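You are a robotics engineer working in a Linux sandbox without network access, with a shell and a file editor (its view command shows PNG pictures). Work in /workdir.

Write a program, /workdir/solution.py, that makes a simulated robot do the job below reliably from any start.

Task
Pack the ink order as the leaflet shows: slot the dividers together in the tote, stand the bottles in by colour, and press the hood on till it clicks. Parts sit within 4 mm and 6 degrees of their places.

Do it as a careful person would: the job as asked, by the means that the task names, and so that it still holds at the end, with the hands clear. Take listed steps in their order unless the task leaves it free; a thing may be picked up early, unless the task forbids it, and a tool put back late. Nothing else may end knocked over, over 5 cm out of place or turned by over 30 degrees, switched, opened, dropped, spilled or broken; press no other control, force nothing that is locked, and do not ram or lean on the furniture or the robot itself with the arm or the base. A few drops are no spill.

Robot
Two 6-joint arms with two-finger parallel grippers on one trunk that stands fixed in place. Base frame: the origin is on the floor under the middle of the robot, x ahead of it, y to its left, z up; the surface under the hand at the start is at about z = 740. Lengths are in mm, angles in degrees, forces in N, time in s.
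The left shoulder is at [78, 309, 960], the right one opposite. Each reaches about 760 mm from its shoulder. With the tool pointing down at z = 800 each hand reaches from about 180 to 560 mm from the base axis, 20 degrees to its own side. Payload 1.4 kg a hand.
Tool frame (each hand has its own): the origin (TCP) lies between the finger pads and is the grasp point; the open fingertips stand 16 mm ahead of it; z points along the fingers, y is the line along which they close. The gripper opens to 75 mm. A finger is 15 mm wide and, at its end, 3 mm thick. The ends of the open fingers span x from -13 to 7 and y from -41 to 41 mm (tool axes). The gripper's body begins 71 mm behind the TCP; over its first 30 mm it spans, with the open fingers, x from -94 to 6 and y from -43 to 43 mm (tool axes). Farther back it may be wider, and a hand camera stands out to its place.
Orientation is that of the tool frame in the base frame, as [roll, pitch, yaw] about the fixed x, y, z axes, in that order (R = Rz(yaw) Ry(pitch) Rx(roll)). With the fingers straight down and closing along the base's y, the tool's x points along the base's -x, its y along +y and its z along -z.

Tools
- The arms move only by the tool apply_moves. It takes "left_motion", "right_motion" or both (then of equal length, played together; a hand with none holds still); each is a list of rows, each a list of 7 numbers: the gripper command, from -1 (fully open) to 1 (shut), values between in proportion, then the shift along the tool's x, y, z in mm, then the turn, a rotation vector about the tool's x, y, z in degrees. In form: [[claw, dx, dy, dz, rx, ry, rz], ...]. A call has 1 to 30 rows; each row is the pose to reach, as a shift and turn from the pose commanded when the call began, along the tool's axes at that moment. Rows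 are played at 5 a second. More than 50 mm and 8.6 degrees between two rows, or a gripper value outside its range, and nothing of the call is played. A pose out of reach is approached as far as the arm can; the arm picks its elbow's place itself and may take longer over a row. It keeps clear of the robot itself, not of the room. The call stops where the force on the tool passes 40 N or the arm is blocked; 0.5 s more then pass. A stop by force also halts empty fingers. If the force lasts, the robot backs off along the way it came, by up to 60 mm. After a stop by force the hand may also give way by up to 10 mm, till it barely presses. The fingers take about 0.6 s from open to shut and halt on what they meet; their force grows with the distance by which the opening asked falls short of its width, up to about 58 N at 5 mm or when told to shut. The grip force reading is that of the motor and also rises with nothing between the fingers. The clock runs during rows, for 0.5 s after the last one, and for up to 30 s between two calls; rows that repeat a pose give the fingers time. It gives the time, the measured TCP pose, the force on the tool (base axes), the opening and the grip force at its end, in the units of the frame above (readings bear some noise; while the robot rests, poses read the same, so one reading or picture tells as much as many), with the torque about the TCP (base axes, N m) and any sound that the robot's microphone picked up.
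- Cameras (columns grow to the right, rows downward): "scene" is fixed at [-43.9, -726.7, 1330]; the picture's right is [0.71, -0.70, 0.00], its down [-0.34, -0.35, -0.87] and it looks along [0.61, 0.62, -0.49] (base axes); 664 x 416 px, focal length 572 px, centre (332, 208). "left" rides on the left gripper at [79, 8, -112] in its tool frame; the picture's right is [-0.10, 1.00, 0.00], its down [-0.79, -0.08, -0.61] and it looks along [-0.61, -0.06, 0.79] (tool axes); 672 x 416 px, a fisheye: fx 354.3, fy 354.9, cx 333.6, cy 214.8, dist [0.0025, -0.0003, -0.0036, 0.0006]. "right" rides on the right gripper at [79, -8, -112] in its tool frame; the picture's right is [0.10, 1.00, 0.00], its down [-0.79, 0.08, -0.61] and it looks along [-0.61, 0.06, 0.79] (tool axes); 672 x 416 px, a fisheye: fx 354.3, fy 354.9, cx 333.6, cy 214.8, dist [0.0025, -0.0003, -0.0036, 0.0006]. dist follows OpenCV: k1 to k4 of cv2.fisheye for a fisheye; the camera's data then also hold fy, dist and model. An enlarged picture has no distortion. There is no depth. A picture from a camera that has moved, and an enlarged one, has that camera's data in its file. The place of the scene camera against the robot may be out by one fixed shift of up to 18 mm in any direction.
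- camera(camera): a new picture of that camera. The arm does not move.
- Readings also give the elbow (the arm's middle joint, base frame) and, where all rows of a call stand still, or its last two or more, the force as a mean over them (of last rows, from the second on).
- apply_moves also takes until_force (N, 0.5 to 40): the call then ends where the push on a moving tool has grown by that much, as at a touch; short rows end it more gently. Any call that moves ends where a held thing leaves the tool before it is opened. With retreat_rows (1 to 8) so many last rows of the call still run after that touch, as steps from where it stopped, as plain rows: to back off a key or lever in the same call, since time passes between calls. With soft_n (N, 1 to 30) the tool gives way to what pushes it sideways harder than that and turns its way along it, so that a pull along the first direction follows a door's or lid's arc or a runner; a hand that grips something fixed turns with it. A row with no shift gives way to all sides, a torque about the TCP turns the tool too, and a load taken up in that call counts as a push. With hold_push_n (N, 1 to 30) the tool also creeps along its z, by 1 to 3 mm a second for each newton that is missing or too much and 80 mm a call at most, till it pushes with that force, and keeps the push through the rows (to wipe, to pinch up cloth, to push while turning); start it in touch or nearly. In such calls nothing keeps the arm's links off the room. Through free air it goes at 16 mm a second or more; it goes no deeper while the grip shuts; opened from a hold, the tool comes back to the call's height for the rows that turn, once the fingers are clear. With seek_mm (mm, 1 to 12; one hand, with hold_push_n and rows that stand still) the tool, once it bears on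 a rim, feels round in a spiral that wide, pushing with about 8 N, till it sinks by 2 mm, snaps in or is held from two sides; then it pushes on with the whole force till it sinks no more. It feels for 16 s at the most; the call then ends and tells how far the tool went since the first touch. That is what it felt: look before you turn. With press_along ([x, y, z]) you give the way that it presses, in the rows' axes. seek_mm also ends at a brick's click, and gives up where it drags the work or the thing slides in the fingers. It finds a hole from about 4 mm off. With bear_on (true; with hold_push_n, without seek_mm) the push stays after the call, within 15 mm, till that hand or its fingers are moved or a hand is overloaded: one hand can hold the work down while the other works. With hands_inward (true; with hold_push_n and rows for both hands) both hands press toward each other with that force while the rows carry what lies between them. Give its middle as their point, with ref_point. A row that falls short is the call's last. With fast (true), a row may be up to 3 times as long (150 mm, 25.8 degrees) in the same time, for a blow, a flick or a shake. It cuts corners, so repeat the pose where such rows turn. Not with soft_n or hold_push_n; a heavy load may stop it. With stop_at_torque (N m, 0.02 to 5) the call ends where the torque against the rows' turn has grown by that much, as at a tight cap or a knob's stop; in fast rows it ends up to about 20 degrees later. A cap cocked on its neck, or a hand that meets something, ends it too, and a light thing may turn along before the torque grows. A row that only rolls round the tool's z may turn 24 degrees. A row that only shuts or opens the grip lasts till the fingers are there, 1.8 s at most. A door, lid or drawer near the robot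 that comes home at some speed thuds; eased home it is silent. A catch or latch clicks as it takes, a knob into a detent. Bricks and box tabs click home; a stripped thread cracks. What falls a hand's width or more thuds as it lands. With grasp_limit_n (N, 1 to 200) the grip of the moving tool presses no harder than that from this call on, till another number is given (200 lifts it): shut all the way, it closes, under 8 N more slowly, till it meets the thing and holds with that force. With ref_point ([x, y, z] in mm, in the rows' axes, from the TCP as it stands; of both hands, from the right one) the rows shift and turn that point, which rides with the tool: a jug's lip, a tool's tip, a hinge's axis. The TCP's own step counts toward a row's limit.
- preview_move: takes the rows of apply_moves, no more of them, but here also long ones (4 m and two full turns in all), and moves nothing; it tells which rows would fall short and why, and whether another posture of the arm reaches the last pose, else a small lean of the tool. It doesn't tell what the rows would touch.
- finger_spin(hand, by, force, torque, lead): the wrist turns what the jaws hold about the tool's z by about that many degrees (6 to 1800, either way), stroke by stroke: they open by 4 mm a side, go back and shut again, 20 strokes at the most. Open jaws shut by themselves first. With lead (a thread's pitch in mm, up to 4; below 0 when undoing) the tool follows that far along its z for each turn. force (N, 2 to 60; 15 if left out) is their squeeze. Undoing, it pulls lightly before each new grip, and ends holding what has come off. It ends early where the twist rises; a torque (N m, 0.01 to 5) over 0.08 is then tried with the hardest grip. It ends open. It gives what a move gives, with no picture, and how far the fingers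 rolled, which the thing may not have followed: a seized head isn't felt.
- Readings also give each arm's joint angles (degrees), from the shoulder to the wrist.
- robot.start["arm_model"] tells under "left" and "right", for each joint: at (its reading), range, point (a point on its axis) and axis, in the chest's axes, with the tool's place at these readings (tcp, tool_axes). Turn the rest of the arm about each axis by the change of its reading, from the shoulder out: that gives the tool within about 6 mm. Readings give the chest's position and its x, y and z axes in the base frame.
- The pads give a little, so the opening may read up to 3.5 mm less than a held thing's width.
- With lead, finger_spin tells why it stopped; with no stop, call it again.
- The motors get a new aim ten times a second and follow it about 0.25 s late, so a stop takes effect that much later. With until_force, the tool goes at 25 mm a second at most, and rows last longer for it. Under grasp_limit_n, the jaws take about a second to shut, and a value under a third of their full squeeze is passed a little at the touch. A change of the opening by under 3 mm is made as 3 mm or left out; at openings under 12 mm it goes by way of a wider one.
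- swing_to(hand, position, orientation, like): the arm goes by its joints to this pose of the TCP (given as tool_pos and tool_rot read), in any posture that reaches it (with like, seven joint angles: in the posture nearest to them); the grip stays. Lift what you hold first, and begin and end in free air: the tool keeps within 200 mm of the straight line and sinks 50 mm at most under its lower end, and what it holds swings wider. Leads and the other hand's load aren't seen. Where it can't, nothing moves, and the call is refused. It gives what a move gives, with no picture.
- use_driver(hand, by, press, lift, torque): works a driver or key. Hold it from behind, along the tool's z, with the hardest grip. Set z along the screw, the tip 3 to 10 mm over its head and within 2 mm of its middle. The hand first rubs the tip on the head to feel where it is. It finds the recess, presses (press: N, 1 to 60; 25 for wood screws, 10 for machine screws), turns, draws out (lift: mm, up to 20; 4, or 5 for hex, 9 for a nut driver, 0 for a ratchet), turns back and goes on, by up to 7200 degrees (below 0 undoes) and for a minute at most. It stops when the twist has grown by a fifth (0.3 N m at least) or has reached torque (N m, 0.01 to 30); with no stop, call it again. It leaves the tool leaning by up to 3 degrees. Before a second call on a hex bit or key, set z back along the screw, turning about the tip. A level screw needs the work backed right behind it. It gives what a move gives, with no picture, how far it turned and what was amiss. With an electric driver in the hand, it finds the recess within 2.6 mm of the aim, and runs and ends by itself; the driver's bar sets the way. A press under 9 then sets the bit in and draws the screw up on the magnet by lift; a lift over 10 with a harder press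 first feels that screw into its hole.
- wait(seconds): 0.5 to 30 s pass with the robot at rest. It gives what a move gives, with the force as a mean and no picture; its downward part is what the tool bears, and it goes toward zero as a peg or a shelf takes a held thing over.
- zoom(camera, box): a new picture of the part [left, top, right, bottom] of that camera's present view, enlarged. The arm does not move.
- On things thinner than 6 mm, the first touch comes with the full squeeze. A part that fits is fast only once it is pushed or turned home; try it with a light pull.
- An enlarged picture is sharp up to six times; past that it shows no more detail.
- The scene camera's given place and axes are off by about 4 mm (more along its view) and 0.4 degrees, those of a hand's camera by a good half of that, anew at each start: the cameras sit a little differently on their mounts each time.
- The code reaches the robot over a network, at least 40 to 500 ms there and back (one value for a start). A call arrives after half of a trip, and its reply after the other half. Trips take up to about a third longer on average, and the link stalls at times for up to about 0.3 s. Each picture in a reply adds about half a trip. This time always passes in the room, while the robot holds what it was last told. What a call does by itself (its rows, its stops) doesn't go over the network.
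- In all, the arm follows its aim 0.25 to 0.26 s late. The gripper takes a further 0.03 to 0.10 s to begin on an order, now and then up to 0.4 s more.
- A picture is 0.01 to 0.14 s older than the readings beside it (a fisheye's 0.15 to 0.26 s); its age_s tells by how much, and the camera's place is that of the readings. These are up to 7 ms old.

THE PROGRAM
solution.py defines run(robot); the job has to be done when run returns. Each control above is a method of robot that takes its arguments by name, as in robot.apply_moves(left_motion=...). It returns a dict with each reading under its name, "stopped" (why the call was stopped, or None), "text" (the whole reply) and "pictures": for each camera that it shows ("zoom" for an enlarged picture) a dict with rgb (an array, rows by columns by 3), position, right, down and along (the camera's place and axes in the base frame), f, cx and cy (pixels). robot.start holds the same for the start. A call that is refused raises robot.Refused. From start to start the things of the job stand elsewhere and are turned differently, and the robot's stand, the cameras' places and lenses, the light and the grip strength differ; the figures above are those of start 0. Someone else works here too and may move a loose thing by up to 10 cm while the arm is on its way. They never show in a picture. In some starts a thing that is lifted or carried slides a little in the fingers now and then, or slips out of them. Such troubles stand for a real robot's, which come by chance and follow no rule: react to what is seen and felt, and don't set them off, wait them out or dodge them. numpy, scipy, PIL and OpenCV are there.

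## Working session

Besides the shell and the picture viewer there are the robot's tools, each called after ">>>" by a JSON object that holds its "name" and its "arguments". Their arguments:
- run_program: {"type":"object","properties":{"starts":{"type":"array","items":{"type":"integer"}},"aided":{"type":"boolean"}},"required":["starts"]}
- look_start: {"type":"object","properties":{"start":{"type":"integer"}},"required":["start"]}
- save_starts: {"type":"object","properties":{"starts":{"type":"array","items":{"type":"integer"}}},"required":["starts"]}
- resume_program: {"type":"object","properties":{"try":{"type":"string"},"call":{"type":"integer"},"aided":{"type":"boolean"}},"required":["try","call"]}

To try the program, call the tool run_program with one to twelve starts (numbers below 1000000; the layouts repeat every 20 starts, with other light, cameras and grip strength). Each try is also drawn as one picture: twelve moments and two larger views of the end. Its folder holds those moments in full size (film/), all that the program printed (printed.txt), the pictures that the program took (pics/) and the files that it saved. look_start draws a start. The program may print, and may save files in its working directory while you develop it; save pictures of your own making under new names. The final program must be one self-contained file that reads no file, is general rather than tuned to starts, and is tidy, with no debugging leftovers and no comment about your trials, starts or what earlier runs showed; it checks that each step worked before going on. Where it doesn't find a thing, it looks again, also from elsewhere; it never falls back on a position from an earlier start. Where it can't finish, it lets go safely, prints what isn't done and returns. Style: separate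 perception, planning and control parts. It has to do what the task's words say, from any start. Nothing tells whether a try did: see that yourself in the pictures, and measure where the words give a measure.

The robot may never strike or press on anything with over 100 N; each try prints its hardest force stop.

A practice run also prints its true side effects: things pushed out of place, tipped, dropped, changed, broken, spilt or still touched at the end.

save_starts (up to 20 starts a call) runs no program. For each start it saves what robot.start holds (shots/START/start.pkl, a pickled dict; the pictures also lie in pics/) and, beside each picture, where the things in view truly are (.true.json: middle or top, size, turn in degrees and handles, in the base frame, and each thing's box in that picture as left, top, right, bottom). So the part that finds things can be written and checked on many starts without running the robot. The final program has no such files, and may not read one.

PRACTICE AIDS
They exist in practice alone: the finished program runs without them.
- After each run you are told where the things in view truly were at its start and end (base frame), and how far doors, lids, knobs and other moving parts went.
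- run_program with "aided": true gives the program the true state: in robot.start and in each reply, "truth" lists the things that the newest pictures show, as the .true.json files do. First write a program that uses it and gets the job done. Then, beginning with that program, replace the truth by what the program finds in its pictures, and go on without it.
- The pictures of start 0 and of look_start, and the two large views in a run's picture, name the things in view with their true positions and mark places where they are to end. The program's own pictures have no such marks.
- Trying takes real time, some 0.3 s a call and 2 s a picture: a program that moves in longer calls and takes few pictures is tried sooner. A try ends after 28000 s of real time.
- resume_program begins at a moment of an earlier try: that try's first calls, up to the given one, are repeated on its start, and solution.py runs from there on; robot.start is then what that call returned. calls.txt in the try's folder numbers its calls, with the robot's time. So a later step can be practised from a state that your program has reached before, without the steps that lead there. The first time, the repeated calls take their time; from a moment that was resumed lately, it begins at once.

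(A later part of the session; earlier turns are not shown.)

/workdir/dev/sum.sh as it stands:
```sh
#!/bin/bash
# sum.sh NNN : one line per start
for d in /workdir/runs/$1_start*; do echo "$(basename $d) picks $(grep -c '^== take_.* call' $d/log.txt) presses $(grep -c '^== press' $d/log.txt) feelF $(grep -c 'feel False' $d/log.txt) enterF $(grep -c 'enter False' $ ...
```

>>> {"name": "run_program", "arguments": {"starts": [101,103,105,106,108,110,111,112,113,114,117,119]}}

```text
start 101: the program ran to its end; ended at 1799 s after 1077 calls; force stops 0; side effects: none; picture: runs/030_start101/film.png
truly, at the start (base frame, mm): short divider middle [526.0, 156.0, 782.0], turned 7.0 degrees; short divider middle [522.0, 194.0, 782.0], turned 7.0 degrees; short divider middle [517.0, 232.0, 782.0], turned 7.0 degrees; long divider middle [512.0, 269.0, 782.0], turned 7.0 degrees; long divider middle [507.0, 307.0, 782.0], turned 7.0 degrees; red ink bottle middle [511.0, -264.0, 791.0], turned -87.0 degrees; blue ink bottle middle [328.0, -131.0, 791.0], turned -31.0 degrees; blue ink bottle middle [435.0, -421.0, 791.0], turned -42.0 degrees; red ink bottle middle [613.0, -183.0, 791.0], turned -4.0 degrees; black ink bottle middle [421.0, -195.0, 791.0], turned -31.0 degrees; black ink bottle middle [515.0, -343.0, 791.0], turned 25.0 degrees; black ink bottle middle [380.0, -303.0, 791.0], turned 77.0 degrees; black ink bottle middle [594.0, -266.0, 791.0], turned 82.0 degrees; red ink bottle middle [512.0, -438.0, 791.0], turned 112.0 degrees; blue ink bottle middle [666.0, -398.0, 791.0], turned 96.0 degrees; blue ink bottle middle [521.0, -197.0, 791.0], turned 145.0 degrees
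truly, at the end (base frame, mm): short divider middle [535.0, 42.0, 784.0], turned 1.0 degrees; short divider middle [536.0, -8.0, 784.0], turned 1.0 degrees; short divider middle [536.0, -58.0, 784.0], turned -1.0 degrees; long divider middle [511.0, -8.0, 784.0], turned -90.0 degrees; long divider middle [561.0, -8.0, 784.0], turned -90.0 degrees; red ink bottle middle [487.0, -84.0, 799.0], turned -123.0 degrees; blue ink bottle middle [586.0, 16.0, 799.0], turned -31.0 degrees; blue ink bottle middle [585.0, -35.0, 799.0], turned -3.0 degrees; red ink bottle middle [485.0, 64.0, 799.0], turned 27.0 degrees; black ink bottle middle [537.0, -84.0, 799.0], turned 24.0 degrees; black ink bottle middle [536.0, -34.0, 799.0], turned 84.0 degrees; black ink bottle middle [534.0, 66.0, 799.0], turned 115.0 degrees; black ink bottle middle [537.0, 16.0, 799.0], turned 149.0 degrees; red ink bottle middle [585.0, 67.0, 799.0], turned 161.0 degrees; blue ink bottle middle [485.0, 14.0, 799.0], turned 126.0 degrees; blue ink bottle middle [487.0, -34.0, 799.0], turned 142.0 degrees
Setback with the blue bottles: the blue bottle slipped out of the fingers.
Setback with the blue bottles: the blue bottle did not go in.
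Setback with the blue bottles: the blue bottle slipped out of the fingers.
Setback with the hood: the hood slipped out of the fingers.
The order is packed.
calls 1078 t 1799.2 cpu 504

start 103: the program ran to its end; ended at 1230 s after 664 calls; force stops 0; side effects: none; picture: runs/030_start103/film.png
truly, at the start (base frame, mm): short divider middle [522.0, 120.0, 782.0], turned 3.0 degrees; short divider middle [520.0, 158.0, 782.0], turned 3.0 degrees; short divider middle [518.0, 196.0, 782.0], turned 3.0 degrees; long divider middle [516.0, 234.0, 782.0], turned 3.0 degrees; long divider middle [514.0, 272.0, 782.0], turned 3.0 degrees; red ink bottle middle [504.0, -312.0, 791.0], turned -94.0 degrees; blue ink bottle middle [357.0, -145.0, 791.0], turned -39.0 degrees; blue ink bottle middle [326.0, -376.0, 791.0], turned -45.0 degrees; red ink bottle middle [669.0, -205.0, 791.0], turned 10.0 degrees; black ink bottle middle [376.0, -230.0, 791.0], turned -23.0 degrees; black ink bottle middle [515.0, -393.0, 791.0], turned 18.0 degrees; black ink bottle middle [436.0, -310.0, 791.0], turned 62.0 degrees; black ink bottle middle [652.0, -305.0, 791.0], turned 90.0 degrees; red ink bottle middle [421.0, -420.0, 791.0], turned 76.0 degrees; blue ink bottle middle [562.0, -489.0, 791.0], turned 84.0 degrees; blue ink bottle middle [528.0, -242.0, 791.0], turned 128.0 degrees
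truly, at the end (base frame, mm): short divider middle [534.0, -10.0, 784.0], turned 0.0 degrees; short divider middle [534.0, -60.0, 784.0], turned 0.0 degrees; short divider middle [534.0, -110.0, 784.0], turned -1.0 degrees; long divider middle [509.0, -59.0, 784.0], turned -90.0 degrees; long divider middle [559.0, -60.0, 784.0], turned -90.0 degrees; red ink bottle middle [586.0, -133.0, 799.0], turned -96.0 degrees; blue ink bottle middle [583.0, -85.0, 799.0], turned -50.0 degrees; blue ink bottle middle [584.0, -35.0, 799.0], turned 3.0 degrees; red ink bottle middle [487.0, -134.0, 799.0], turned -47.0 degrees; black ink bottle middle [535.0, 15.0, 799.0], turned -2.0 degrees; black ink bottle middle [535.0, -84.0, 799.0], turned 91.0 degrees; black ink bottle middle [535.0, -34.0, 799.0], turned 126.0 degrees; black ink bottle middle [535.0, -134.0, 799.0], turned 152.0 degrees; red ink bottle middle [582.0, 13.0, 799.0], turned 87.0 degrees; blue ink bottle middle [486.0, -83.0, 799.0], turned 128.0 degrees; blue ink bottle middle [484.0, -34.0, 799.0], turned 163.0 degrees
Setback with the red bottles: the red bottle slipped out of the fingers.
The order is packed.
calls 665 t 1229.8 cpu 323

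start 105: the program ran to its end; ended at 1561 s after 924 calls; force stops 0; side effects: none; picture: runs/030_start105/film.png
truly, at the start (base frame, mm): short divider middle [538.0, 155.0, 782.0], turned -7.0 degrees; short divider middle [543.0, 193.0, 782.0], turned -7.0 degrees; short divider middle [548.0, 231.0, 782.0], turned -7.0 degrees; long divider middle [552.0, 269.0, 782.0], turned -7.0 degrees; long divider middle [557.0, 306.0, 782.0], turned -7.0 degrees; red ink bottle middle [508.0, -263.0, 791.0], turned -95.0 degrees; blue ink bottle middle [378.0, -137.0, 791.0], turned -62.0 degrees; blue ink bottle middle [356.0, -277.0, 791.0], turned -55.0 degrees; red ink bottle middle [607.0, -180.0, 791.0], turned -1.0 degrees; black ink bottle middle [439.0, -248.0, 791.0], turned -13.0 degrees; black ink bottle middle [515.0, -338.0, 791.0], turned 25.0 degrees; black ink bottle middle [435.0, -328.0, 791.0], turned 45.0 degrees; black ink bottle middle [579.0, -262.0, 791.0], turned 78.0 degrees; red ink bottle middle [466.0, -416.0, 791.0], turned 92.0 degrees; blue ink bottle middle [559.0, -452.0, 791.0], turned 129.0 degrees; blue ink bottle middle [536.0, -191.0, 791.0], turned 145.0 degrees
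truly, at the end (base frame, mm): short divider middle [534.0, 41.0, 784.0], turned 2.0 degrees; short divider middle [534.0, -9.0, 784.0], turned 1.0 degrees; short divider middle [535.0, -59.0, 784.0], turned 1.0 degrees; long divider middle [559.0, -8.0, 784.0], turned -90.0 degrees; long divider middle [509.0, -9.0, 784.0], turned -90.0 degrees; red ink bottle middle [486.0, 65.0, 799.0], turned -55.0 degrees; blue ink bottle middle [484.0, -33.0, 799.0], turned -128.0 degrees; blue ink bottle middle [584.0, -34.0, 799.0], turned -34.0 degrees; red ink bottle middle [583.0, 66.0, 799.0], turned -16.0 degrees; black ink bottle middle [536.0, 66.0, 799.0], turned 16.0 degrees; black ink bottle middle [535.0, -35.0, 799.0], turned 95.0 degrees; black ink bottle middle [533.0, -85.0, 799.0], turned 127.0 degrees; black ink bottle middle [536.0, 15.0, 799.0], turned 131.0 degrees; red ink bottle middle [485.0, -83.0, 799.0], turned 67.0 degrees; blue ink bottle middle [484.0, 15.0, 799.0], turned -177.0 degrees; blue ink bottle middle [583.0, 15.0, 799.0], turned 164.0 degrees
Setback with the black bottles: the black bottle did not go in.
Setback with the red bottles: the red bottle slipped out of the fingers.
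The order is packed.
calls 925 t 1560.6 cpu 419

start 106: the program ran to its end; ended at 1626 s after 830 calls; force stops 0; side effects: none; picture: runs/030_start106/film.png
truly, at the start (base frame, mm): short divider middle [539.0, 118.0, 782.0], turned 2.0 degrees; short divider middle [538.0, 156.0, 782.0], turned 2.0 degrees; short divider middle [537.0, 194.0, 782.0], turned 2.0 degrees; long divider middle [536.0, 232.0, 782.0], turned 2.0 degrees; long divider middle [535.0, 270.0, 782.0], turned 2.0 degrees; red ink bottle middle [513.0, -312.0, 791.0], turned -93.0 degrees; blue ink bottle middle [328.0, -159.0, 791.0], turned -45.0 degrees; blue ink bottle middle [323.0, -370.0, 791.0], turned -25.0 degrees; red ink bottle middle [590.0, -240.0, 791.0], turned -21.0 degrees; black ink bottle middle [328.0, -270.0, 791.0], turned -18.0 degrees; black ink bottle middle [515.0, -389.0, 791.0], turned 25.0 degrees; black ink bottle middle [420.0, -401.0, 791.0], turned 73.0 degrees; black ink bottle middle [590.0, -314.0, 791.0], turned 71.0 degrees; red ink bottle middle [464.0, -499.0, 791.0], turned 97.0 degrees; blue ink bottle middle [559.0, -501.0, 791.0], turned 113.0 degrees; blue ink bottle middle [414.0, -235.0, 791.0], turned 174.0 degrees
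truly, at the end (base frame, mm): short divider middle [534.0, -9.0, 784.0], turned 1.0 degrees; short divider middle [533.0, -59.0, 784.0], turned 0.0 degrees; short divider middle [533.0, -109.0, 784.0], turned 0.0 degrees; long divider middle [509.0, -59.0, 784.0], turned -90.0 degrees; long divider middle [559.0, -59.0, 784.0], turned -90.0 degrees; red ink bottle middle [484.0, -134.0, 799.0], turned -139.0 degrees; blue ink bottle middle [584.0, -34.0, 799.0], turned -48.0 degrees; blue ink bottle middle [485.0, -35.0, 799.0], turned 19.0 degrees; red ink bottle middle [584.0, -134.0, 799.0], turned -23.0 degrees; black ink bottle middle [535.0, 16.0, 799.0], turned 12.0 degrees; black ink bottle middle [533.0, -83.0, 799.0], turned 99.0 degrees; black ink bottle middle [535.0, -132.0, 799.0], turned 147.0 degrees; black ink bottle middle [534.0, -33.0, 799.0], turned 130.0 degrees; red ink bottle middle [485.0, 15.0, 799.0], turned 174.0 degrees; blue ink bottle middle [585.0, -85.0, 799.0], turned 175.0 degrees; blue ink bottle middle [485.0, -84.0, 799.0], turned 132.0 degrees
Setback with divider 3: the short divider is not where it was.
Setback with divider 3: the short divider is not where it was.
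Setback with divider 3: the short divider is not where it was.
Setback with the blue bottles: the blue bottle slipped out of the fingers.
Setback with the red bottles: the red bottle slipped out of the fingers.
The order is packed.
calls 831 t 1626.2 cpu 388

start 108: the program ran to its end; ended at 1437 s after 729 calls; force stops 0; side effects: none; picture: runs/030_start108/film.png
truly, at the start (base frame, mm): short divider middle [510.0, 169.0, 782.0], turned -5.0 degrees; short divider middle [514.0, 207.0, 782.0], turned -5.0 degrees; short divider middle [517.0, 245.0, 782.0], turned -5.0 degrees; long divider middle [520.0, 283.0, 782.0], turned -5.0 degrees; long divider middle [524.0, 321.0, 782.0], turned -5.0 degrees; red ink bottle middle [509.0, -262.0, 791.0], turned -94.0 degrees; blue ink bottle middle [362.0, -120.0, 791.0], turned -93.0 degrees; blue ink bottle middle [351.0, -355.0, 791.0], turned -71.0 degrees; red ink bottle middle [634.0, -176.0, 791.0], turned -24.0 degrees; black ink bottle middle [392.0, -230.0, 791.0], turned 2.0 degrees; black ink bottle middle [515.0, -338.0, 791.0], turned 25.0 degrees; black ink bottle middle [430.0, -361.0, 791.0], turned 46.0 degrees; black ink bottle middle [635.0, -265.0, 791.0], turned 85.0 degrees; red ink bottle middle [514.0, -436.0, 791.0], turned 88.0 degrees; blue ink bottle middle [598.0, -450.0, 791.0], turned 119.0 degrees; blue ink bottle middle [516.0, -190.0, 791.0], turned 135.0 degrees
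truly, at the end (base frame, mm): short divider middle [533.0, 41.0, 784.0], turned -2.0 degrees; short divider middle [533.0, -10.0, 784.0], turned -3.0 degrees; short divider middle [534.0, -59.0, 784.0], turned -1.0 degrees; long divider middle [559.0, -10.0, 784.0], turned -90.0 degrees; long divider middle [509.0, -9.0, 784.0], turned -90.0 degrees; red ink bottle middle [484.0, 66.0, 799.0], turned -50.0 degrees; blue ink bottle middle [584.0, -35.0, 799.0], turned -105.0 degrees; blue ink bottle middle [582.0, 15.0, 799.0], turned -37.0 degrees; red ink bottle middle [582.0, -86.0, 799.0], turned -29.0 degrees; black ink bottle middle [533.0, 16.0, 799.0], turned 65.0 degrees; black ink bottle middle [534.0, -83.0, 799.0], turned 96.0 degrees; black ink bottle middle [533.0, 64.0, 799.0], turned 96.0 degrees; black ink bottle middle [534.0, -35.0, 799.0], turned 150.0 degrees; red ink bottle middle [486.0, -84.0, 799.0], turned 53.0 degrees; blue ink bottle middle [484.0, -35.0, 799.0], turned 158.0 degrees; blue ink bottle middle [485.0, 16.0, 799.0], turned 154.0 degrees
The order is packed.
calls 730 t 1436.5 cpu 373

start 110: the program ran to its end; ended at 1723 s after 796 calls; force stops 0; side effects: none; picture: runs/030_start110/film.png
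truly, at the start (base frame, mm): short divider middle [520.0, 162.0, 782.0], turned 9.0 degrees; short divider middle [514.0, 200.0, 782.0], turned 9.0 degrees; short divider middle [509.0, 237.0, 782.0], turned 9.0 degrees; long divider middle [503.0, 275.0, 782.0], turned 9.0 degrees; long divider middle [497.0, 312.0, 782.0], turned 9.0 degrees; red ink bottle middle [521.0, -267.0, 791.0], turned -89.0 degrees; blue ink bottle middle [370.0, -162.0, 791.0], turned -79.0 degrees; blue ink bottle middle [363.0, -354.0, 791.0], turned -28.0 degrees; red ink bottle middle [642.0, -196.0, 791.0], turned -13.0 degrees; black ink bottle middle [344.0, -240.0, 791.0], turned -33.0 degrees; black ink bottle middle [518.0, -333.0, 791.0], turned 11.0 degrees; black ink bottle middle [439.0, -325.0, 791.0], turned 73.0 degrees; black ink bottle middle [681.0, -283.0, 791.0], turned 72.0 degrees; red ink bottle middle [493.0, -454.0, 791.0], turned 108.0 degrees; blue ink bottle middle [646.0, -435.0, 791.0], turned 138.0 degrees; blue ink bottle middle [546.0, -182.0, 791.0], turned 139.0 degrees
truly, at the end (base frame, mm): short divider middle [534.0, 39.0, 784.0], turned 1.0 degrees; short divider middle [534.0, -11.0, 784.0], turned 3.0 degrees; short divider middle [534.0, -60.0, 784.0], turned 1.0 degrees; long divider middle [510.0, -11.0, 784.0], turned -90.0 degrees; long divider middle [559.0, -10.0, 784.0], turned -90.0 degrees; red ink bottle middle [521.0, -267.0, 791.0], turned -89.0 degrees; blue ink bottle middle [371.0, 477.0, 761.0], turned 133.0 degrees; blue ink bottle middle [585.0, 15.0, 799.0], turned 13.0 degrees; red ink bottle middle [642.0, -196.0, 791.0], turned -13.0 degrees; black ink bottle middle [536.0, 15.0, 799.0], turned 16.0 degrees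; black ink bottle middle [536.0, -35.0, 799.0], turned 67.0 degrees; black ink bottle middle [535.0, 65.0, 799.0], turned 114.0 degrees; black ink bottle middle [534.0, -86.0, 799.0], turned 102.0 degrees; red ink bottle middle [493.0, -454.0, 791.0], turned 108.0 degrees; blue ink bottle middle [483.0, 12.0, 799.0], turned -165.0 degrees; blue ink bottle middle [582.0, -36.0, 799.0], turned 151.0 degrees
Setback with the blue bottles: the blue bottle slipped out of the fingers.
Setback with the blue bottles: the fingers did not close on the blue bottle.
Setback with the blue bottles: the fingers did not close on the blue bottle.
Setback with the blue bottles: the fingers did not close on the blue bottle.
Setback with the blue bottles: the fingers did not close on the blue bottle.
Setback with the blue bottles: the fingers did not close on the blue bottle.
Setback with the blue bottles: the fingers did not close on the blue bottle.
Setback with the blue bottles: the blue bottle slipped out of the fingers.
Setback with the blue bottles: a blue bottle was not found.
Setback with the blue bottles: a blue bottle was not found.
Setback with the blue bottles: a blue bottle was not found.
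Setback with the blue bottles: a blue bottle was not found.
Not done: the blue bottles, the red bottles, the hood.
calls 797 t 1722.7 cpu 452

start 111: the program ran to its end; ended at 1130 s after 599 calls; force stops 0; side effects: none; picture: runs/030_start111/film.png
truly, at the start (base frame, mm): short divider middle [544.0, 114.0, 782.0], turned 4.0 degrees; short divider middle [542.0, 152.0, 782.0], turned 4.0 degrees; short divider middle [539.0, 190.0, 782.0], turned 4.0 degrees; long divider middle [537.0, 228.0, 782.0], turned 4.0 degrees; long divider middle [534.0, 266.0, 782.0], turned 4.0 degrees; red ink bottle middle [515.0, -314.0, 791.0], turned -90.0 degrees; blue ink bottle middle [359.0, -119.0, 791.0], turned -95.0 degrees; blue ink bottle middle [325.0, -336.0, 791.0], turned -73.0 degrees; red ink bottle middle [599.0, -237.0, 791.0], turned -31.0 degrees; black ink bottle middle [332.0, -221.0, 791.0], turned -15.0 degrees; black ink bottle middle [516.0, -380.0, 791.0], turned 28.0 degrees; black ink bottle middle [429.0, -351.0, 791.0], turned 35.0 degrees; black ink bottle middle [607.0, -306.0, 791.0], turned 83.0 degrees; red ink bottle middle [500.0, -504.0, 791.0], turned 104.0 degrees; blue ink bottle middle [625.0, -500.0, 791.0], turned 130.0 degrees; blue ink bottle middle [504.0, -243.0, 791.0], turned 165.0 degrees
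truly, at the end (base frame, mm): short divider middle [534.0, -111.0, 784.0], turned 1.0 degrees; short divider middle [534.0, -10.0, 784.0], turned 1.0 degrees; short divider middle [534.0, -61.0, 784.0], turned 1.0 degrees; long divider middle [510.0, -61.0, 784.0], turned -90.0 degrees; long divider middle [559.0, -60.0, 784.0], turned -90.0 degrees; red ink bottle middle [485.0, -135.0, 799.0], turned -131.0 degrees; blue ink bottle middle [583.0, -85.0, 799.0], turned -105.0 degrees; blue ink bottle middle [483.0, -35.0, 799.0], turned -43.0 degrees; red ink bottle middle [585.0, 15.0, 799.0], turned -44.0 degrees; black ink bottle middle [533.0, 14.0, 799.0], turned 4.0 degrees; black ink bottle middle [535.0, -35.0, 799.0], turned 101.0 degrees; black ink bottle middle [535.0, -85.0, 799.0], turned 104.0 degrees; black ink bottle middle [533.0, -136.0, 799.0], turned -166.0 degrees; red ink bottle middle [583.0, -134.0, 799.0], turned 133.0 degrees; blue ink bottle middle [484.0, -86.0, 799.0], turned -151.0 degrees; blue ink bottle middle [585.0, -35.0, 799.0], turned -173.0 degrees
The order is packed.
calls 600 t 1130.2 cpu 226

start 112: the program ran to its end; ended at 2168 s after 1087 calls; force stops 0; side effects: none; picture: runs/030_start112/film.png
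truly, at the start (base frame, mm): short divider middle [535.0, 112.0, 782.0], turned 6.0 degrees; short divider middle [531.0, 150.0, 782.0], turned 6.0 degrees; short divider middle [528.0, 188.0, 782.0], turned 6.0 degrees; long divider middle [524.0, 225.0, 782.0], turned 6.0 degrees; long divider middle [520.0, 263.0, 782.0], turned 6.0 degrees; red ink bottle middle [518.0, -310.0, 791.0], turned -80.0 degrees; blue ink bottle middle [378.0, -132.0, 791.0], turned -69.0 degrees; blue ink bottle middle [318.0, -396.0, 791.0], turned -72.0 degrees; red ink bottle middle [646.0, -223.0, 791.0], turned -4.0 degrees; black ink bottle middle [389.0, -280.0, 791.0], turned 4.0 degrees; black ink bottle middle [515.0, -388.0, 791.0], turned 25.0 degrees; black ink bottle middle [433.0, -400.0, 791.0], turned 44.0 degrees; black ink bottle middle [605.0, -313.0, 791.0], turned 55.0 degrees; red ink bottle middle [468.0, -494.0, 791.0], turned 101.0 degrees; blue ink bottle middle [673.0, -386.0, 791.0], turned 79.0 degrees; blue ink bottle middle [574.0, -237.0, 791.0], turned 131.0 degrees
truly, at the end (base frame, mm): short divider middle [533.0, -11.0, 784.0], turned 1.0 degrees; short divider middle [533.0, -61.0, 784.0], turned 0.0 degrees; short divider middle [534.0, -111.0, 784.0], turned 1.0 degrees; long divider middle [509.0, -61.0, 784.0], turned -90.0 degrees; long divider middle [559.0, -61.0, 784.0], turned -90.0 degrees; red ink bottle middle [486.0, -135.0, 799.0], turned -110.0 degrees; blue ink bottle middle [481.0, -38.0, 799.0], turned -54.0 degrees; blue ink bottle middle [584.0, -35.0, 799.0], turned -32.0 degrees; red ink bottle middle [484.0, 14.0, 799.0], turned 36.0 degrees; black ink bottle middle [534.0, 14.0, 799.0], turned 35.0 degrees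; black ink bottle middle [535.0, -34.0, 799.0], turned 106.0 degrees; black ink bottle middle [533.0, -136.0, 799.0], turned 59.0 degrees; black ink bottle middle [535.0, -87.0, 799.0], turned 129.0 degrees; red ink bottle middle [585.0, 16.0, 799.0], turned 127.0 degrees; blue ink bottle middle [484.0, -85.0, 799.0], turned 20.0 degrees; blue ink bottle middle [582.0, -87.0, 799.0], turned 172.0 degrees
Setback with the black bottles: the black bottle slipped out of the fingers.
Setback with the black bottles: the black bottle slipped out of the fingers.
The order is packed.
calls 1088 t 2168.0 cpu 606

start 113: the program ran to its end; ended at 1253 s after 703 calls; force stops 0; side effects: none; picture: runs/030_start113/film.png
truly, at the start (base frame, mm): short divider middle [546.0, 70.0, 782.0], turned -2.0 degrees; short divider middle [547.0, 108.0, 782.0], turned -2.0 degrees; short divider middle [549.0, 146.0, 782.0], turned -2.0 degrees; long divider middle [550.0, 184.0, 782.0], turned -2.0 degrees; long divider middle [551.0, 222.0, 782.0], turned -2.0 degrees; red ink bottle middle [509.0, -367.0, 791.0], turned -101.0 degrees; blue ink bottle middle [324.0, -192.0, 791.0], turned -30.0 degrees; blue ink bottle middle [444.0, -515.0, 791.0], turned -32.0 degrees; red ink bottle middle [600.0, -281.0, 791.0], turned -7.0 degrees; black ink bottle middle [408.0, -339.0, 791.0], turned -13.0 degrees; black ink bottle middle [515.0, -438.0, 791.0], turned 25.0 degrees; black ink bottle middle [384.0, -425.0, 791.0], turned 32.0 degrees; black ink bottle middle [620.0, -353.0, 791.0], turned 78.0 degrees; red ink bottle middle [515.0, -532.0, 791.0], turned 99.0 degrees; blue ink bottle middle [664.0, -544.0, 791.0], turned 110.0 degrees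; blue ink bottle middle [487.0, -296.0, 791.0], turned 160.0 degrees
truly, at the end (base frame, mm): short divider middle [534.0, -160.0, 784.0], turned -1.0 degrees; short divider middle [534.0, -60.0, 784.0], turned 0.0 degrees; short divider middle [534.0, -110.0, 784.0], turned 0.0 degrees; long divider middle [509.0, -111.0, 784.0], turned -90.0 degrees; long divider middle [559.0, -111.0, 784.0], turned -90.0 degrees; red ink bottle middle [485.0, -184.0, 799.0], turned -131.0 degrees; blue ink bottle middle [585.0, -85.0, 799.0], turned -30.0 degrees; blue ink bottle middle [482.0, -87.0, 799.0], turned 15.0 degrees; red ink bottle middle [583.0, -184.0, 799.0], turned -27.0 degrees; black ink bottle middle [532.0, -37.0, 799.0], turned 22.0 degrees; black ink bottle middle [532.0, -134.0, 799.0], turned 112.0 degrees; black ink bottle middle [534.0, -186.0, 799.0], turned 27.0 degrees; black ink bottle middle [533.0, -85.0, 799.0], turned 143.0 degrees; red ink bottle middle [582.0, -36.0, 799.0], turned -179.0 degrees; blue ink bottle middle [482.0, -135.0, 799.0], turned 149.0 degrees; blue ink bottle middle [584.0, -134.0, 799.0], turned -150.0 degrees
The order is packed.
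calls 704 t 1252.5 cpu 319

start 114: the program ran to its end; ended at 1434 s after 766 calls; force stops 0; side effects: none; picture: runs/030_start114/film.png
truly, at the start (base frame, mm): short divider middle [469.0, 214.0, 782.0], turned 4.0 degrees; short divider middle [466.0, 252.0, 782.0], turned 4.0 degrees; short divider middle [463.0, 290.0, 782.0], turned 4.0 degrees; long divider middle [461.0, 328.0, 782.0], turned 4.0 degrees; long divider middle [458.0, 366.0, 782.0], turned 4.0 degrees; red ink bottle middle [500.0, -212.0, 791.0], turned -92.0 degrees; blue ink bottle middle [382.0, -143.0, 791.0], turned -44.0 degrees; blue ink bottle middle [346.0, -314.0, 791.0], turned -11.0 degrees; red ink bottle middle [589.0, -140.0, 791.0], turned -24.0 degrees; black ink bottle middle [370.0, -219.0, 791.0], turned 7.0 degrees; black ink bottle middle [519.0, -282.0, 791.0], turned 23.0 degrees; black ink bottle middle [424.0, -305.0, 791.0], turned 45.0 degrees; black ink bottle middle [590.0, -214.0, 791.0], turned 71.0 degrees; red ink bottle middle [522.0, -381.0, 791.0], turned 95.0 degrees; blue ink bottle middle [706.0, -340.0, 791.0], turned 130.0 degrees; blue ink bottle middle [477.0, -136.0, 791.0], turned 148.0 degrees
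truly, at the end (base frame, mm): short divider middle [536.0, 91.0, 784.0], turned 0.0 degrees; short divider middle [535.0, 40.0, 784.0], turned -1.0 degrees; short divider middle [535.0, -10.0, 784.0], turned -1.0 degrees; long divider middle [560.0, 40.0, 784.0], turned -90.0 degrees; long divider middle [510.0, 41.0, 784.0], turned -90.0 degrees; red ink bottle middle [584.0, 116.0, 799.0], turned -50.0 degrees; blue ink bottle middle [584.0, 66.0, 799.0], turned -12.0 degrees; blue ink bottle middle [584.0, 15.0, 799.0], turned 6.0 degrees; red ink bottle middle [584.0, -34.0, 799.0], turned -27.0 degrees; black ink bottle middle [535.0, 116.0, 799.0], turned 50.0 degrees; black ink bottle middle [536.0, -35.0, 799.0], turned 106.0 degrees; black ink bottle middle [534.0, 13.0, 799.0], turned 93.0 degrees; black ink bottle middle [537.0, 66.0, 799.0], turned 126.0 degrees; red ink bottle middle [486.0, -32.0, 799.0], turned 154.0 degrees; blue ink bottle middle [486.0, 16.0, 799.0], turned 155.0 degrees; blue ink bottle middle [484.0, 66.0, 799.0], turned 167.0 degrees
The order is packed.
calls 767 t 1434.1 cpu 298

start 117: the program ran to its end; ended at 1260 s after 691 calls; force stops 0; side effects: none; picture: runs/030_start117/film.png
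truly, at the start (base frame, mm): short divider middle [531.0, 155.0, 782.0], turned 1.0 degrees; short divider middle [530.0, 193.0, 782.0], turned 1.0 degrees; short divider middle [529.0, 231.0, 782.0], turned 1.0 degrees; long divider middle [528.0, 269.0, 782.0], turned 1.0 degrees; long divider middle [527.0, 307.0, 782.0], turned 1.0 degrees; red ink bottle middle [499.0, -265.0, 791.0], turned -91.0 degrees; blue ink bottle middle [349.0, -167.0, 791.0], turned -96.0 degrees; blue ink bottle middle [403.0, -442.0, 791.0], turned -35.0 degrees; red ink bottle middle [622.0, -192.0, 791.0], turned -17.0 degrees; black ink bottle middle [338.0, -259.0, 791.0], turned -3.0 degrees; black ink bottle middle [515.0, -338.0, 791.0], turned 25.0 degrees; black ink bottle middle [424.0, -210.0, 791.0], turned 11.0 degrees; black ink bottle middle [614.0, -261.0, 791.0], turned 86.0 degrees; red ink bottle middle [503.0, -438.0, 791.0], turned 96.0 degrees; blue ink bottle middle [693.0, -352.0, 791.0], turned 115.0 degrees; blue ink bottle middle [498.0, -186.0, 791.0], turned 135.0 degrees
truly, at the end (base frame, mm): short divider middle [533.0, 40.0, 784.0], turned 0.0 degrees; short divider middle [533.0, -10.0, 784.0], turned 0.0 degrees; short divider middle [534.0, -60.0, 784.0], turned -1.0 degrees; long divider middle [509.0, -9.0, 784.0], turned -90.0 degrees; long divider middle [559.0, -10.0, 784.0], turned -90.0 degrees; red ink bottle middle [484.0, -84.0, 799.0], turned -120.0 degrees; blue ink bottle middle [584.0, -34.0, 799.0], turned -107.0 degrees; blue ink bottle middle [583.0, 14.0, 799.0], turned 15.0 degrees; red ink bottle middle [485.0, 65.0, 799.0], turned 22.0 degrees; black ink bottle middle [535.0, 67.0, 799.0], turned 26.0 degrees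; black ink bottle middle [534.0, -84.0, 799.0], turned 103.0 degrees; black ink bottle middle [535.0, 14.0, 799.0], turned 56.0 degrees; black ink bottle middle [534.0, -34.0, 799.0], turned 144.0 degrees; red ink bottle middle [585.0, 66.0, 799.0], turned 121.0 degrees; blue ink bottle middle [484.0, -35.0, 799.0], turned 142.0 degrees; blue ink bottle middle [485.0, 16.0, 799.0], turned 164.0 degrees
Setback with the red bottles: the red bottle slipped out of the fingers.
Setback with the red bottles: the red bottle slipped out of the fingers.
The order is packed.
calls 692 t 1260.2 cpu 368

start 119: the program ran to its end; ended at 1591 s after 892 calls; force stops 0; side effects: none; picture: runs/030_start119/film.png
truly, at the start (base frame, mm): short divider middle [531.0, 111.0, 782.0], turned 6.0 degrees; short divider middle [527.0, 149.0, 782.0], turned 6.0 degrees; short divider middle [523.0, 187.0, 782.0], turned 6.0 degrees; long divider middle [519.0, 225.0, 782.0], turned 6.0 degrees; long divider middle [516.0, 263.0, 782.0], turned 6.0 degrees; red ink bottle middle [554.0, -312.0, 791.0], turned -101.0 degrees; blue ink bottle middle [366.0, -166.0, 791.0], turned -57.0 degrees; blue ink bottle middle [466.0, -479.0, 791.0], turned -55.0 degrees; red ink bottle middle [641.0, -236.0, 791.0], turned -30.0 degrees; black ink bottle middle [389.0, -252.0, 791.0], turned -20.0 degrees; black ink bottle middle [457.0, -299.0, 791.0], turned -11.0 degrees; black ink bottle middle [463.0, -402.0, 791.0], turned 49.0 degrees; black ink bottle middle [714.0, -319.0, 791.0], turned 56.0 degrees; red ink bottle middle [567.0, -481.0, 791.0], turned 91.0 degrees; blue ink bottle middle [715.0, -481.0, 791.0], turned 105.0 degrees; blue ink bottle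 middle [526.0, -244.0, 791.0], turned 167.0 degrees
truly, at the end (base frame, mm): short divider middle [584.0, -110.0, 784.0], turned 2.0 degrees; short divider middle [584.0, -10.0, 784.0], turned 0.0 degrees; short divider middle [584.0, -61.0, 784.0], turned 1.0 degrees; long divider middle [560.0, -61.0, 784.0], turned -90.0 degrees; long divider middle [609.0, -60.0, 784.0], turned -90.0 degrees; red ink bottle middle [633.0, 16.0, 799.0], turned -46.0 degrees; blue ink bottle middle [531.0, -37.0, 799.0], turned -42.0 degrees; blue ink bottle middle [634.0, -85.0, 799.0], turned -27.0 degrees; red ink bottle middle [533.0, 15.0, 799.0], turned 3.0 degrees; black ink bottle middle [584.0, 16.0, 799.0], turned 0.0 degrees; black ink bottle middle [584.0, -34.0, 799.0], turned 58.0 degrees; black ink bottle middle [584.0, -84.0, 799.0], turned 115.0 degrees; black ink bottle middle [583.0, -133.0, 799.0], turned 101.0 degrees; red ink bottle middle [535.0, -136.0, 799.0], turned 67.0 degrees; blue ink bottle middle [532.0, -87.0, 799.0], turned 130.0 degrees; blue ink bottle middle [634.0, -37.0, 799.0], turned 167.0 degrees
The order is packed.
calls 893 t 1590.5 cpu 426
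```

```bash
cd /workdir; dev/sum.sh 030; grep -n '^!!\|^== take_bottle.*call\|^== set_down.*call\| plan\|  bottles' runs/030_start110/log.txt | cut -c1-230 | sed -n '18,100p'
```

```text
030_start101 picks 37 presses 1 feelF 0 enterF 4 seatF 0 steerF 2 | Setback with the blue bottles: the blue bottle slipped out of the fingers. Setback with the blue bottles: the blue bottle did not go in. Setback with  calls 1078 t 1799.2 cpu 504
030_start103 picks 24 presses 1 feelF 0 enterF 0 seatF 0 steerF 0 | Setback with the red bottles: the red bottle slipped out of the fingers. The order is packed.  calls 665 t 1229.8 cpu 323
030_start105 picks 28 presses 1 feelF 0 enterF 4 seatF 0 steerF 1 | Setback with the black bottles: the black bottle did not go in. Setback with the red bottles: the red bottle slipped out of the fingers. The order is  calls 925 t 1560.6 cpu 419
030_start106 picks 33 presses 1 feelF 0 enterF 0 seatF 0 steerF 1 | Setback with divider 3: the short divider is not where it was. Setback with divider 3: the short divider is not where it was. Setback with divider 3:  calls 831 t 1626.2 cpu 388
030_start108 picks 28 presses 1 feelF 0 enterF 0 seatF 0 steerF 1 | The order is packed.  calls 730 t 1436.5 cpu 373
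030_start110 picks 23 presses 0 feelF 0 enterF 0 seatF 0 steerF 10 | Setback with the blue bottles: the blue bottle slipped out of the fingers. Setback with the blue bottles: the fingers did not close on the blue bottle calls 797 t 1722.7 cpu 452
030_start111 picks 20 presses 1 feelF 0 enterF 0 seatF 0 steerF 0 | The order is packed.  calls 600 t 1130.2 cpu 226
030_start112 picks 44 presses 1 feelF 0 enterF 0 seatF 0 steerF 1 | Setback with the black bottles: the black bottle slipped out of the fingers. Setback with the black bottles: the black bottle slipped out of the finge calls 1088 t 2168.0 cpu 606
030_start113 picks 25 presses 1 feelF 0 enterF 0 seatF 0 steerF 2 | The order is packed.  calls 704 t 1252.5 cpu 319
030_start114 picks 25 presses 1 feelF 0 enterF 1 seatF 0 steerF 0 | The order is packed.  calls 767 t 1434.1 cpu 298
030_start117 picks 25 presses 1 feelF 0 enterF 0 seatF 1 steerF 1 | Setback with the red bottles: the red bottle slipped out of the fingers. Setback with the red bottles: the red bottle slipped out of the fingers. The  calls 692 t 1260.2 cpu 368
030_start119 picks 34 presses 1 feelF 0 enterF 0 seatF 0 steerF 3 | The order is packed.  calls 893 t 1590.5 cpu 426
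880: plan blue bottle right g0 lean43 cost27 from[353 -351] to[576 17 748] tilt0
881:== take_bottle blue bottle call 312 t 523
948: plan blue bottle right g0 lean40 cost37 from[362 -159] to[577 -32 748] tilt0
949:== take_bottle blue bottle call 337 t 568
972:!! Setback with the blue bottles: the blue bottle slipped out of the fingers. call 349 t 588
989:  bottles red[580 -300] blu[538 -178] red[513 -264] red[484 -452] blu[638 -433] red[635 -193] 11
1002:  bottles blu[538 -179] blu[638 -434] red[512 -265] red[580 -300] red[484 -451] red[635 -193] 11
1022:  bottles red[485 -451] blu[640 -432] red[514 -262] blu[539 -178] red[581 -298] red[637 -190] 11
1038:  bottles blu[539 -180] red[486 -454] blu[641 -436] red[636 -194] red[514 -265] red[581 -301] 11
1055:  bottles blu[641 -436] red[636 -194] red[514 -265] red[581 -301] blu[539 -179] red[486 -453] blu~[284 -159] 12
1067:  bottles blu[539 -179] blu~[284 -159] red[638 -195] red[582 -303] red[514 -268] red[487 -456] blu[643 -437] 12
1093:  bottles red[487 -456] blu[643 -437] blu[540 -179] red[637 -193] red[515 -264] red[581 -300] blu~[284 -160] 12
1104: plan blue bottle right g0 lean38 cost37 from[540 -179] to[577 -32 748] tilt0
1105:== take_bottle blue bottle call 366 t 635
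1184: plan blue bottle right g0 lean38 cost24 from[643 -437] to[477 17 748] tilt0
1185:== take_bottle blue bottle call 395 t 682
1248: plan plan_centring blue bottle right g0 lean40 cost39 from[475 15] to[475 15 748] tilt0
1249:== take_bottle blue bottle call 420 t 729
1318: plan plan_centring blue bottle right g0 lean40 cost39 from[474 14] to[474 14 748] tilt0
1319:== take_bottle blue bottle call 447 t 766
1354: plan plan_centring blue bottle right g0 lean40 cost39 from[473 14] to[473 14 748] tilt0
1355:== take_bottle blue bottle call 462 t 788
1398: plan plan_raising blue bottle left g-7 lean80 cost99 from[335 -160] to[360 -196 740] tilt0
1399:== take_bottle blue bottle call 479 t 814
1431:!! Setback with the blue bottles: the fingers did not close on the blue bottle. call 497 t 849
1451:  bottles red[637 -193] red[513 -264] red[483 -452] red[580 -300] 11
1464:  bottles red[512 -265] red[579 -300] red[483 -451] red[635 -193] 11
1483:  bottles red[579 -300] red[635 -193] red[484 -452] red[513 -263] 11
1498:  bottles red[485 -453] red[513 -265] red[636 -194] red[580 -301] 11
1513:  bottles red[636 -194] red[486 -454] red[514 -265] red[582 -301] blu~[283 -160] 12
1525:  bottles blu~[283 -160] red[637 -196] red[485 -456] red[582 -304] red[513 -269] 12
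1551:  bottles blu~[283 -160] red[485 -456] red[638 -193] red[515 -264] red[581 -300] 12
1564: plan plan_raising blue bottle left g-7 lean95 cost122 from[334 -160] to[324 440 762] tilt90
1565:== take_bottle blue bottle call 517 t 912
1593:!! Setback with the blue bottles: the fingers did not close on the blue bottle. call 533 t 947
1613:  bottles red[638 -193] red[513 -264] red[484 -452] red[580 -300] 11
1627:  bottles red[512 -264] red[579 -300] red[483 -451] red[635 -193] 11
1643:  bottles red[579 -300] red[635 -193] red[484 -451] red[514 -263] 11
1656:  bottles red[486 -453] red[636 -194] red[514 -265] red[580 -301] 11
1671:  bottles red[636 -194] red[515 -265] red[486 -453] red[582 -300] blu~[283 -160] 12
1682:  bottles blu~[283 -160] red[582 -303] red[637 -196] red[486 -456] red[514 -269] 12
1709:  bottles blu~[283 -160] red[486 -456] red[638 -193] red[515 -264] red[581 -300] 12
1722: plan plan_raising blue bottle left g-7 lean80 cost143 from[334 -160] to[360 -196 740] tilt0
1723:== take_bottle blue bottle call 553 t 1010
1755:!! Setback with the blue bottles: the fingers did not close on the blue bottle. call 571 t 1044
1778:  bottles red[638 -193] red[513 -264] red[484 -452] red[581 -300] 11
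1792:  bottles red[513 -264] red[580 -300] red[484 -451] red[635 -193] 11
1813:  bottles red[580 -300] red[635 -193] red[485 -452] red[514 -263] 11
1826:  bottles red[486 -453] red[514 -265] red[636 -194] red[581 -301] 11
1841:  bottles red[636 -194] red[515 -265] red[487 -454] red[582 -300] blu~[284 -160] 12
1852:  bottles blu~[284 -160] red[638 -195] red[582 -303] red[514 -268] red[487 -456] 12
1880:  bottles red[487 -456] red[638 -193] red[515 -264] red[581 -300] blu~[284 -160] 12
1893: plan plan_raising blue bottle left g-7 lean95 cost166 from[335 -160] to[324 440 762] tilt90
1894:== take_bottle blue bottle call 591 t 1109
1918:!! Setback with the blue bottles: the fingers did not close on the blue bottle. call 605 t 1144
1940:  bottles red[638 -193] red[513 -264] red[484 -452] red[581 -300] 11
1953:  bottles red[513 -264] red[580 -300] red[484 -451] red[635 -193] 11
1976:  bottles red[580 -300] red[635 -193] red[485 -452] red[514 -263] 11
1989:  bottles red[486 -453] red[636 -194] red[514 -265] red[581 -301] 11
2004:  bottles red[636 -194] red[487 -453] red[515 -264] red[583 -300] blu~[284 -160] 12
2014:  bottles blu~[284 -160] red[582 -303] red[514 -268] red[487 -456] red[638 -196] 12
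2039:  bottles red[487 -456] red[638 -193] red[515 -264] red[582 -299] blu~[284 -160] 12
2052: plan plan_raising blue bottle left g-7 lean80 cost174 from[335 -160] to[360 -196 740] tilt0
2053:== take_bottle blue bottle call 625 t 1209
2085:!! Setback with the blue bottles: the fingers did not close on the blue bottle. call 643 t 1243
2108:  bottles red[638 -193] red[513 -264] red[484 -452] red[581 -300] 11
2121:  bottles red[513 -265] red[580 -300] red[484 -451] red[635 -193] 11
2141:  bottles red[580 -300] red[635 -193] red[485 -452] red[514 -263] 11
2153:  bottles red[486 -454] red[636 -194] red[514 -265] red[581 -301] 11
2169:  bottles red[636 -194] red[487 -454] red[515 -265] red[583 -300] blu~[284 -160] 12
2180:  bottles blu~[284 -160] red[486 -457] red[581 -304] red[637 -196] red[513 -269] 12
2201:  bottles red[486 -457] red[638 -193] red[515 -264] red[582 -299] blu~[284 -160] 12
2214: plan plan_raising blue bottle left g-7 lean80 cost175 from[335 -160] to[360 -196 740] tilt0
2215:== take_bottle blue bottle call 663 t 1304
2247:!! Setback with the blue bottles: the fingers did not close on the blue bottle. call 681 t 1339
2269:  bottles red[638 -193] red[513 -264] red[485 -452] red[581 -300] 11
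2283:  bottles red[513 -264] red[484 -451] red[580 -300] red[635 -192] 11
2305:  bottles red[580 -300] red[635 -192] red[485 -452] red[514 -263] 11
2318:  bottles red[486 -453] red[514 -265] red[637 -194] red[581 -300] 11
2334:  bottles red[637 -194] red[515 -265] red[487 -453] red[582 -300] blu~[284 -160] 12
2345:  bottles blu~[284 -160] red[637 -196] red[582 -304] red[486 -456] red[513 -269] 12
2369:  bottles red[486 -456] red[638 -193] red[515 -264] red[582 -299] blu~[285 -160] 12
2382: plan plan_raising blue bottle left g-6 lean70 cost193 from[336 -160] to[324 440 762] tilt90
```

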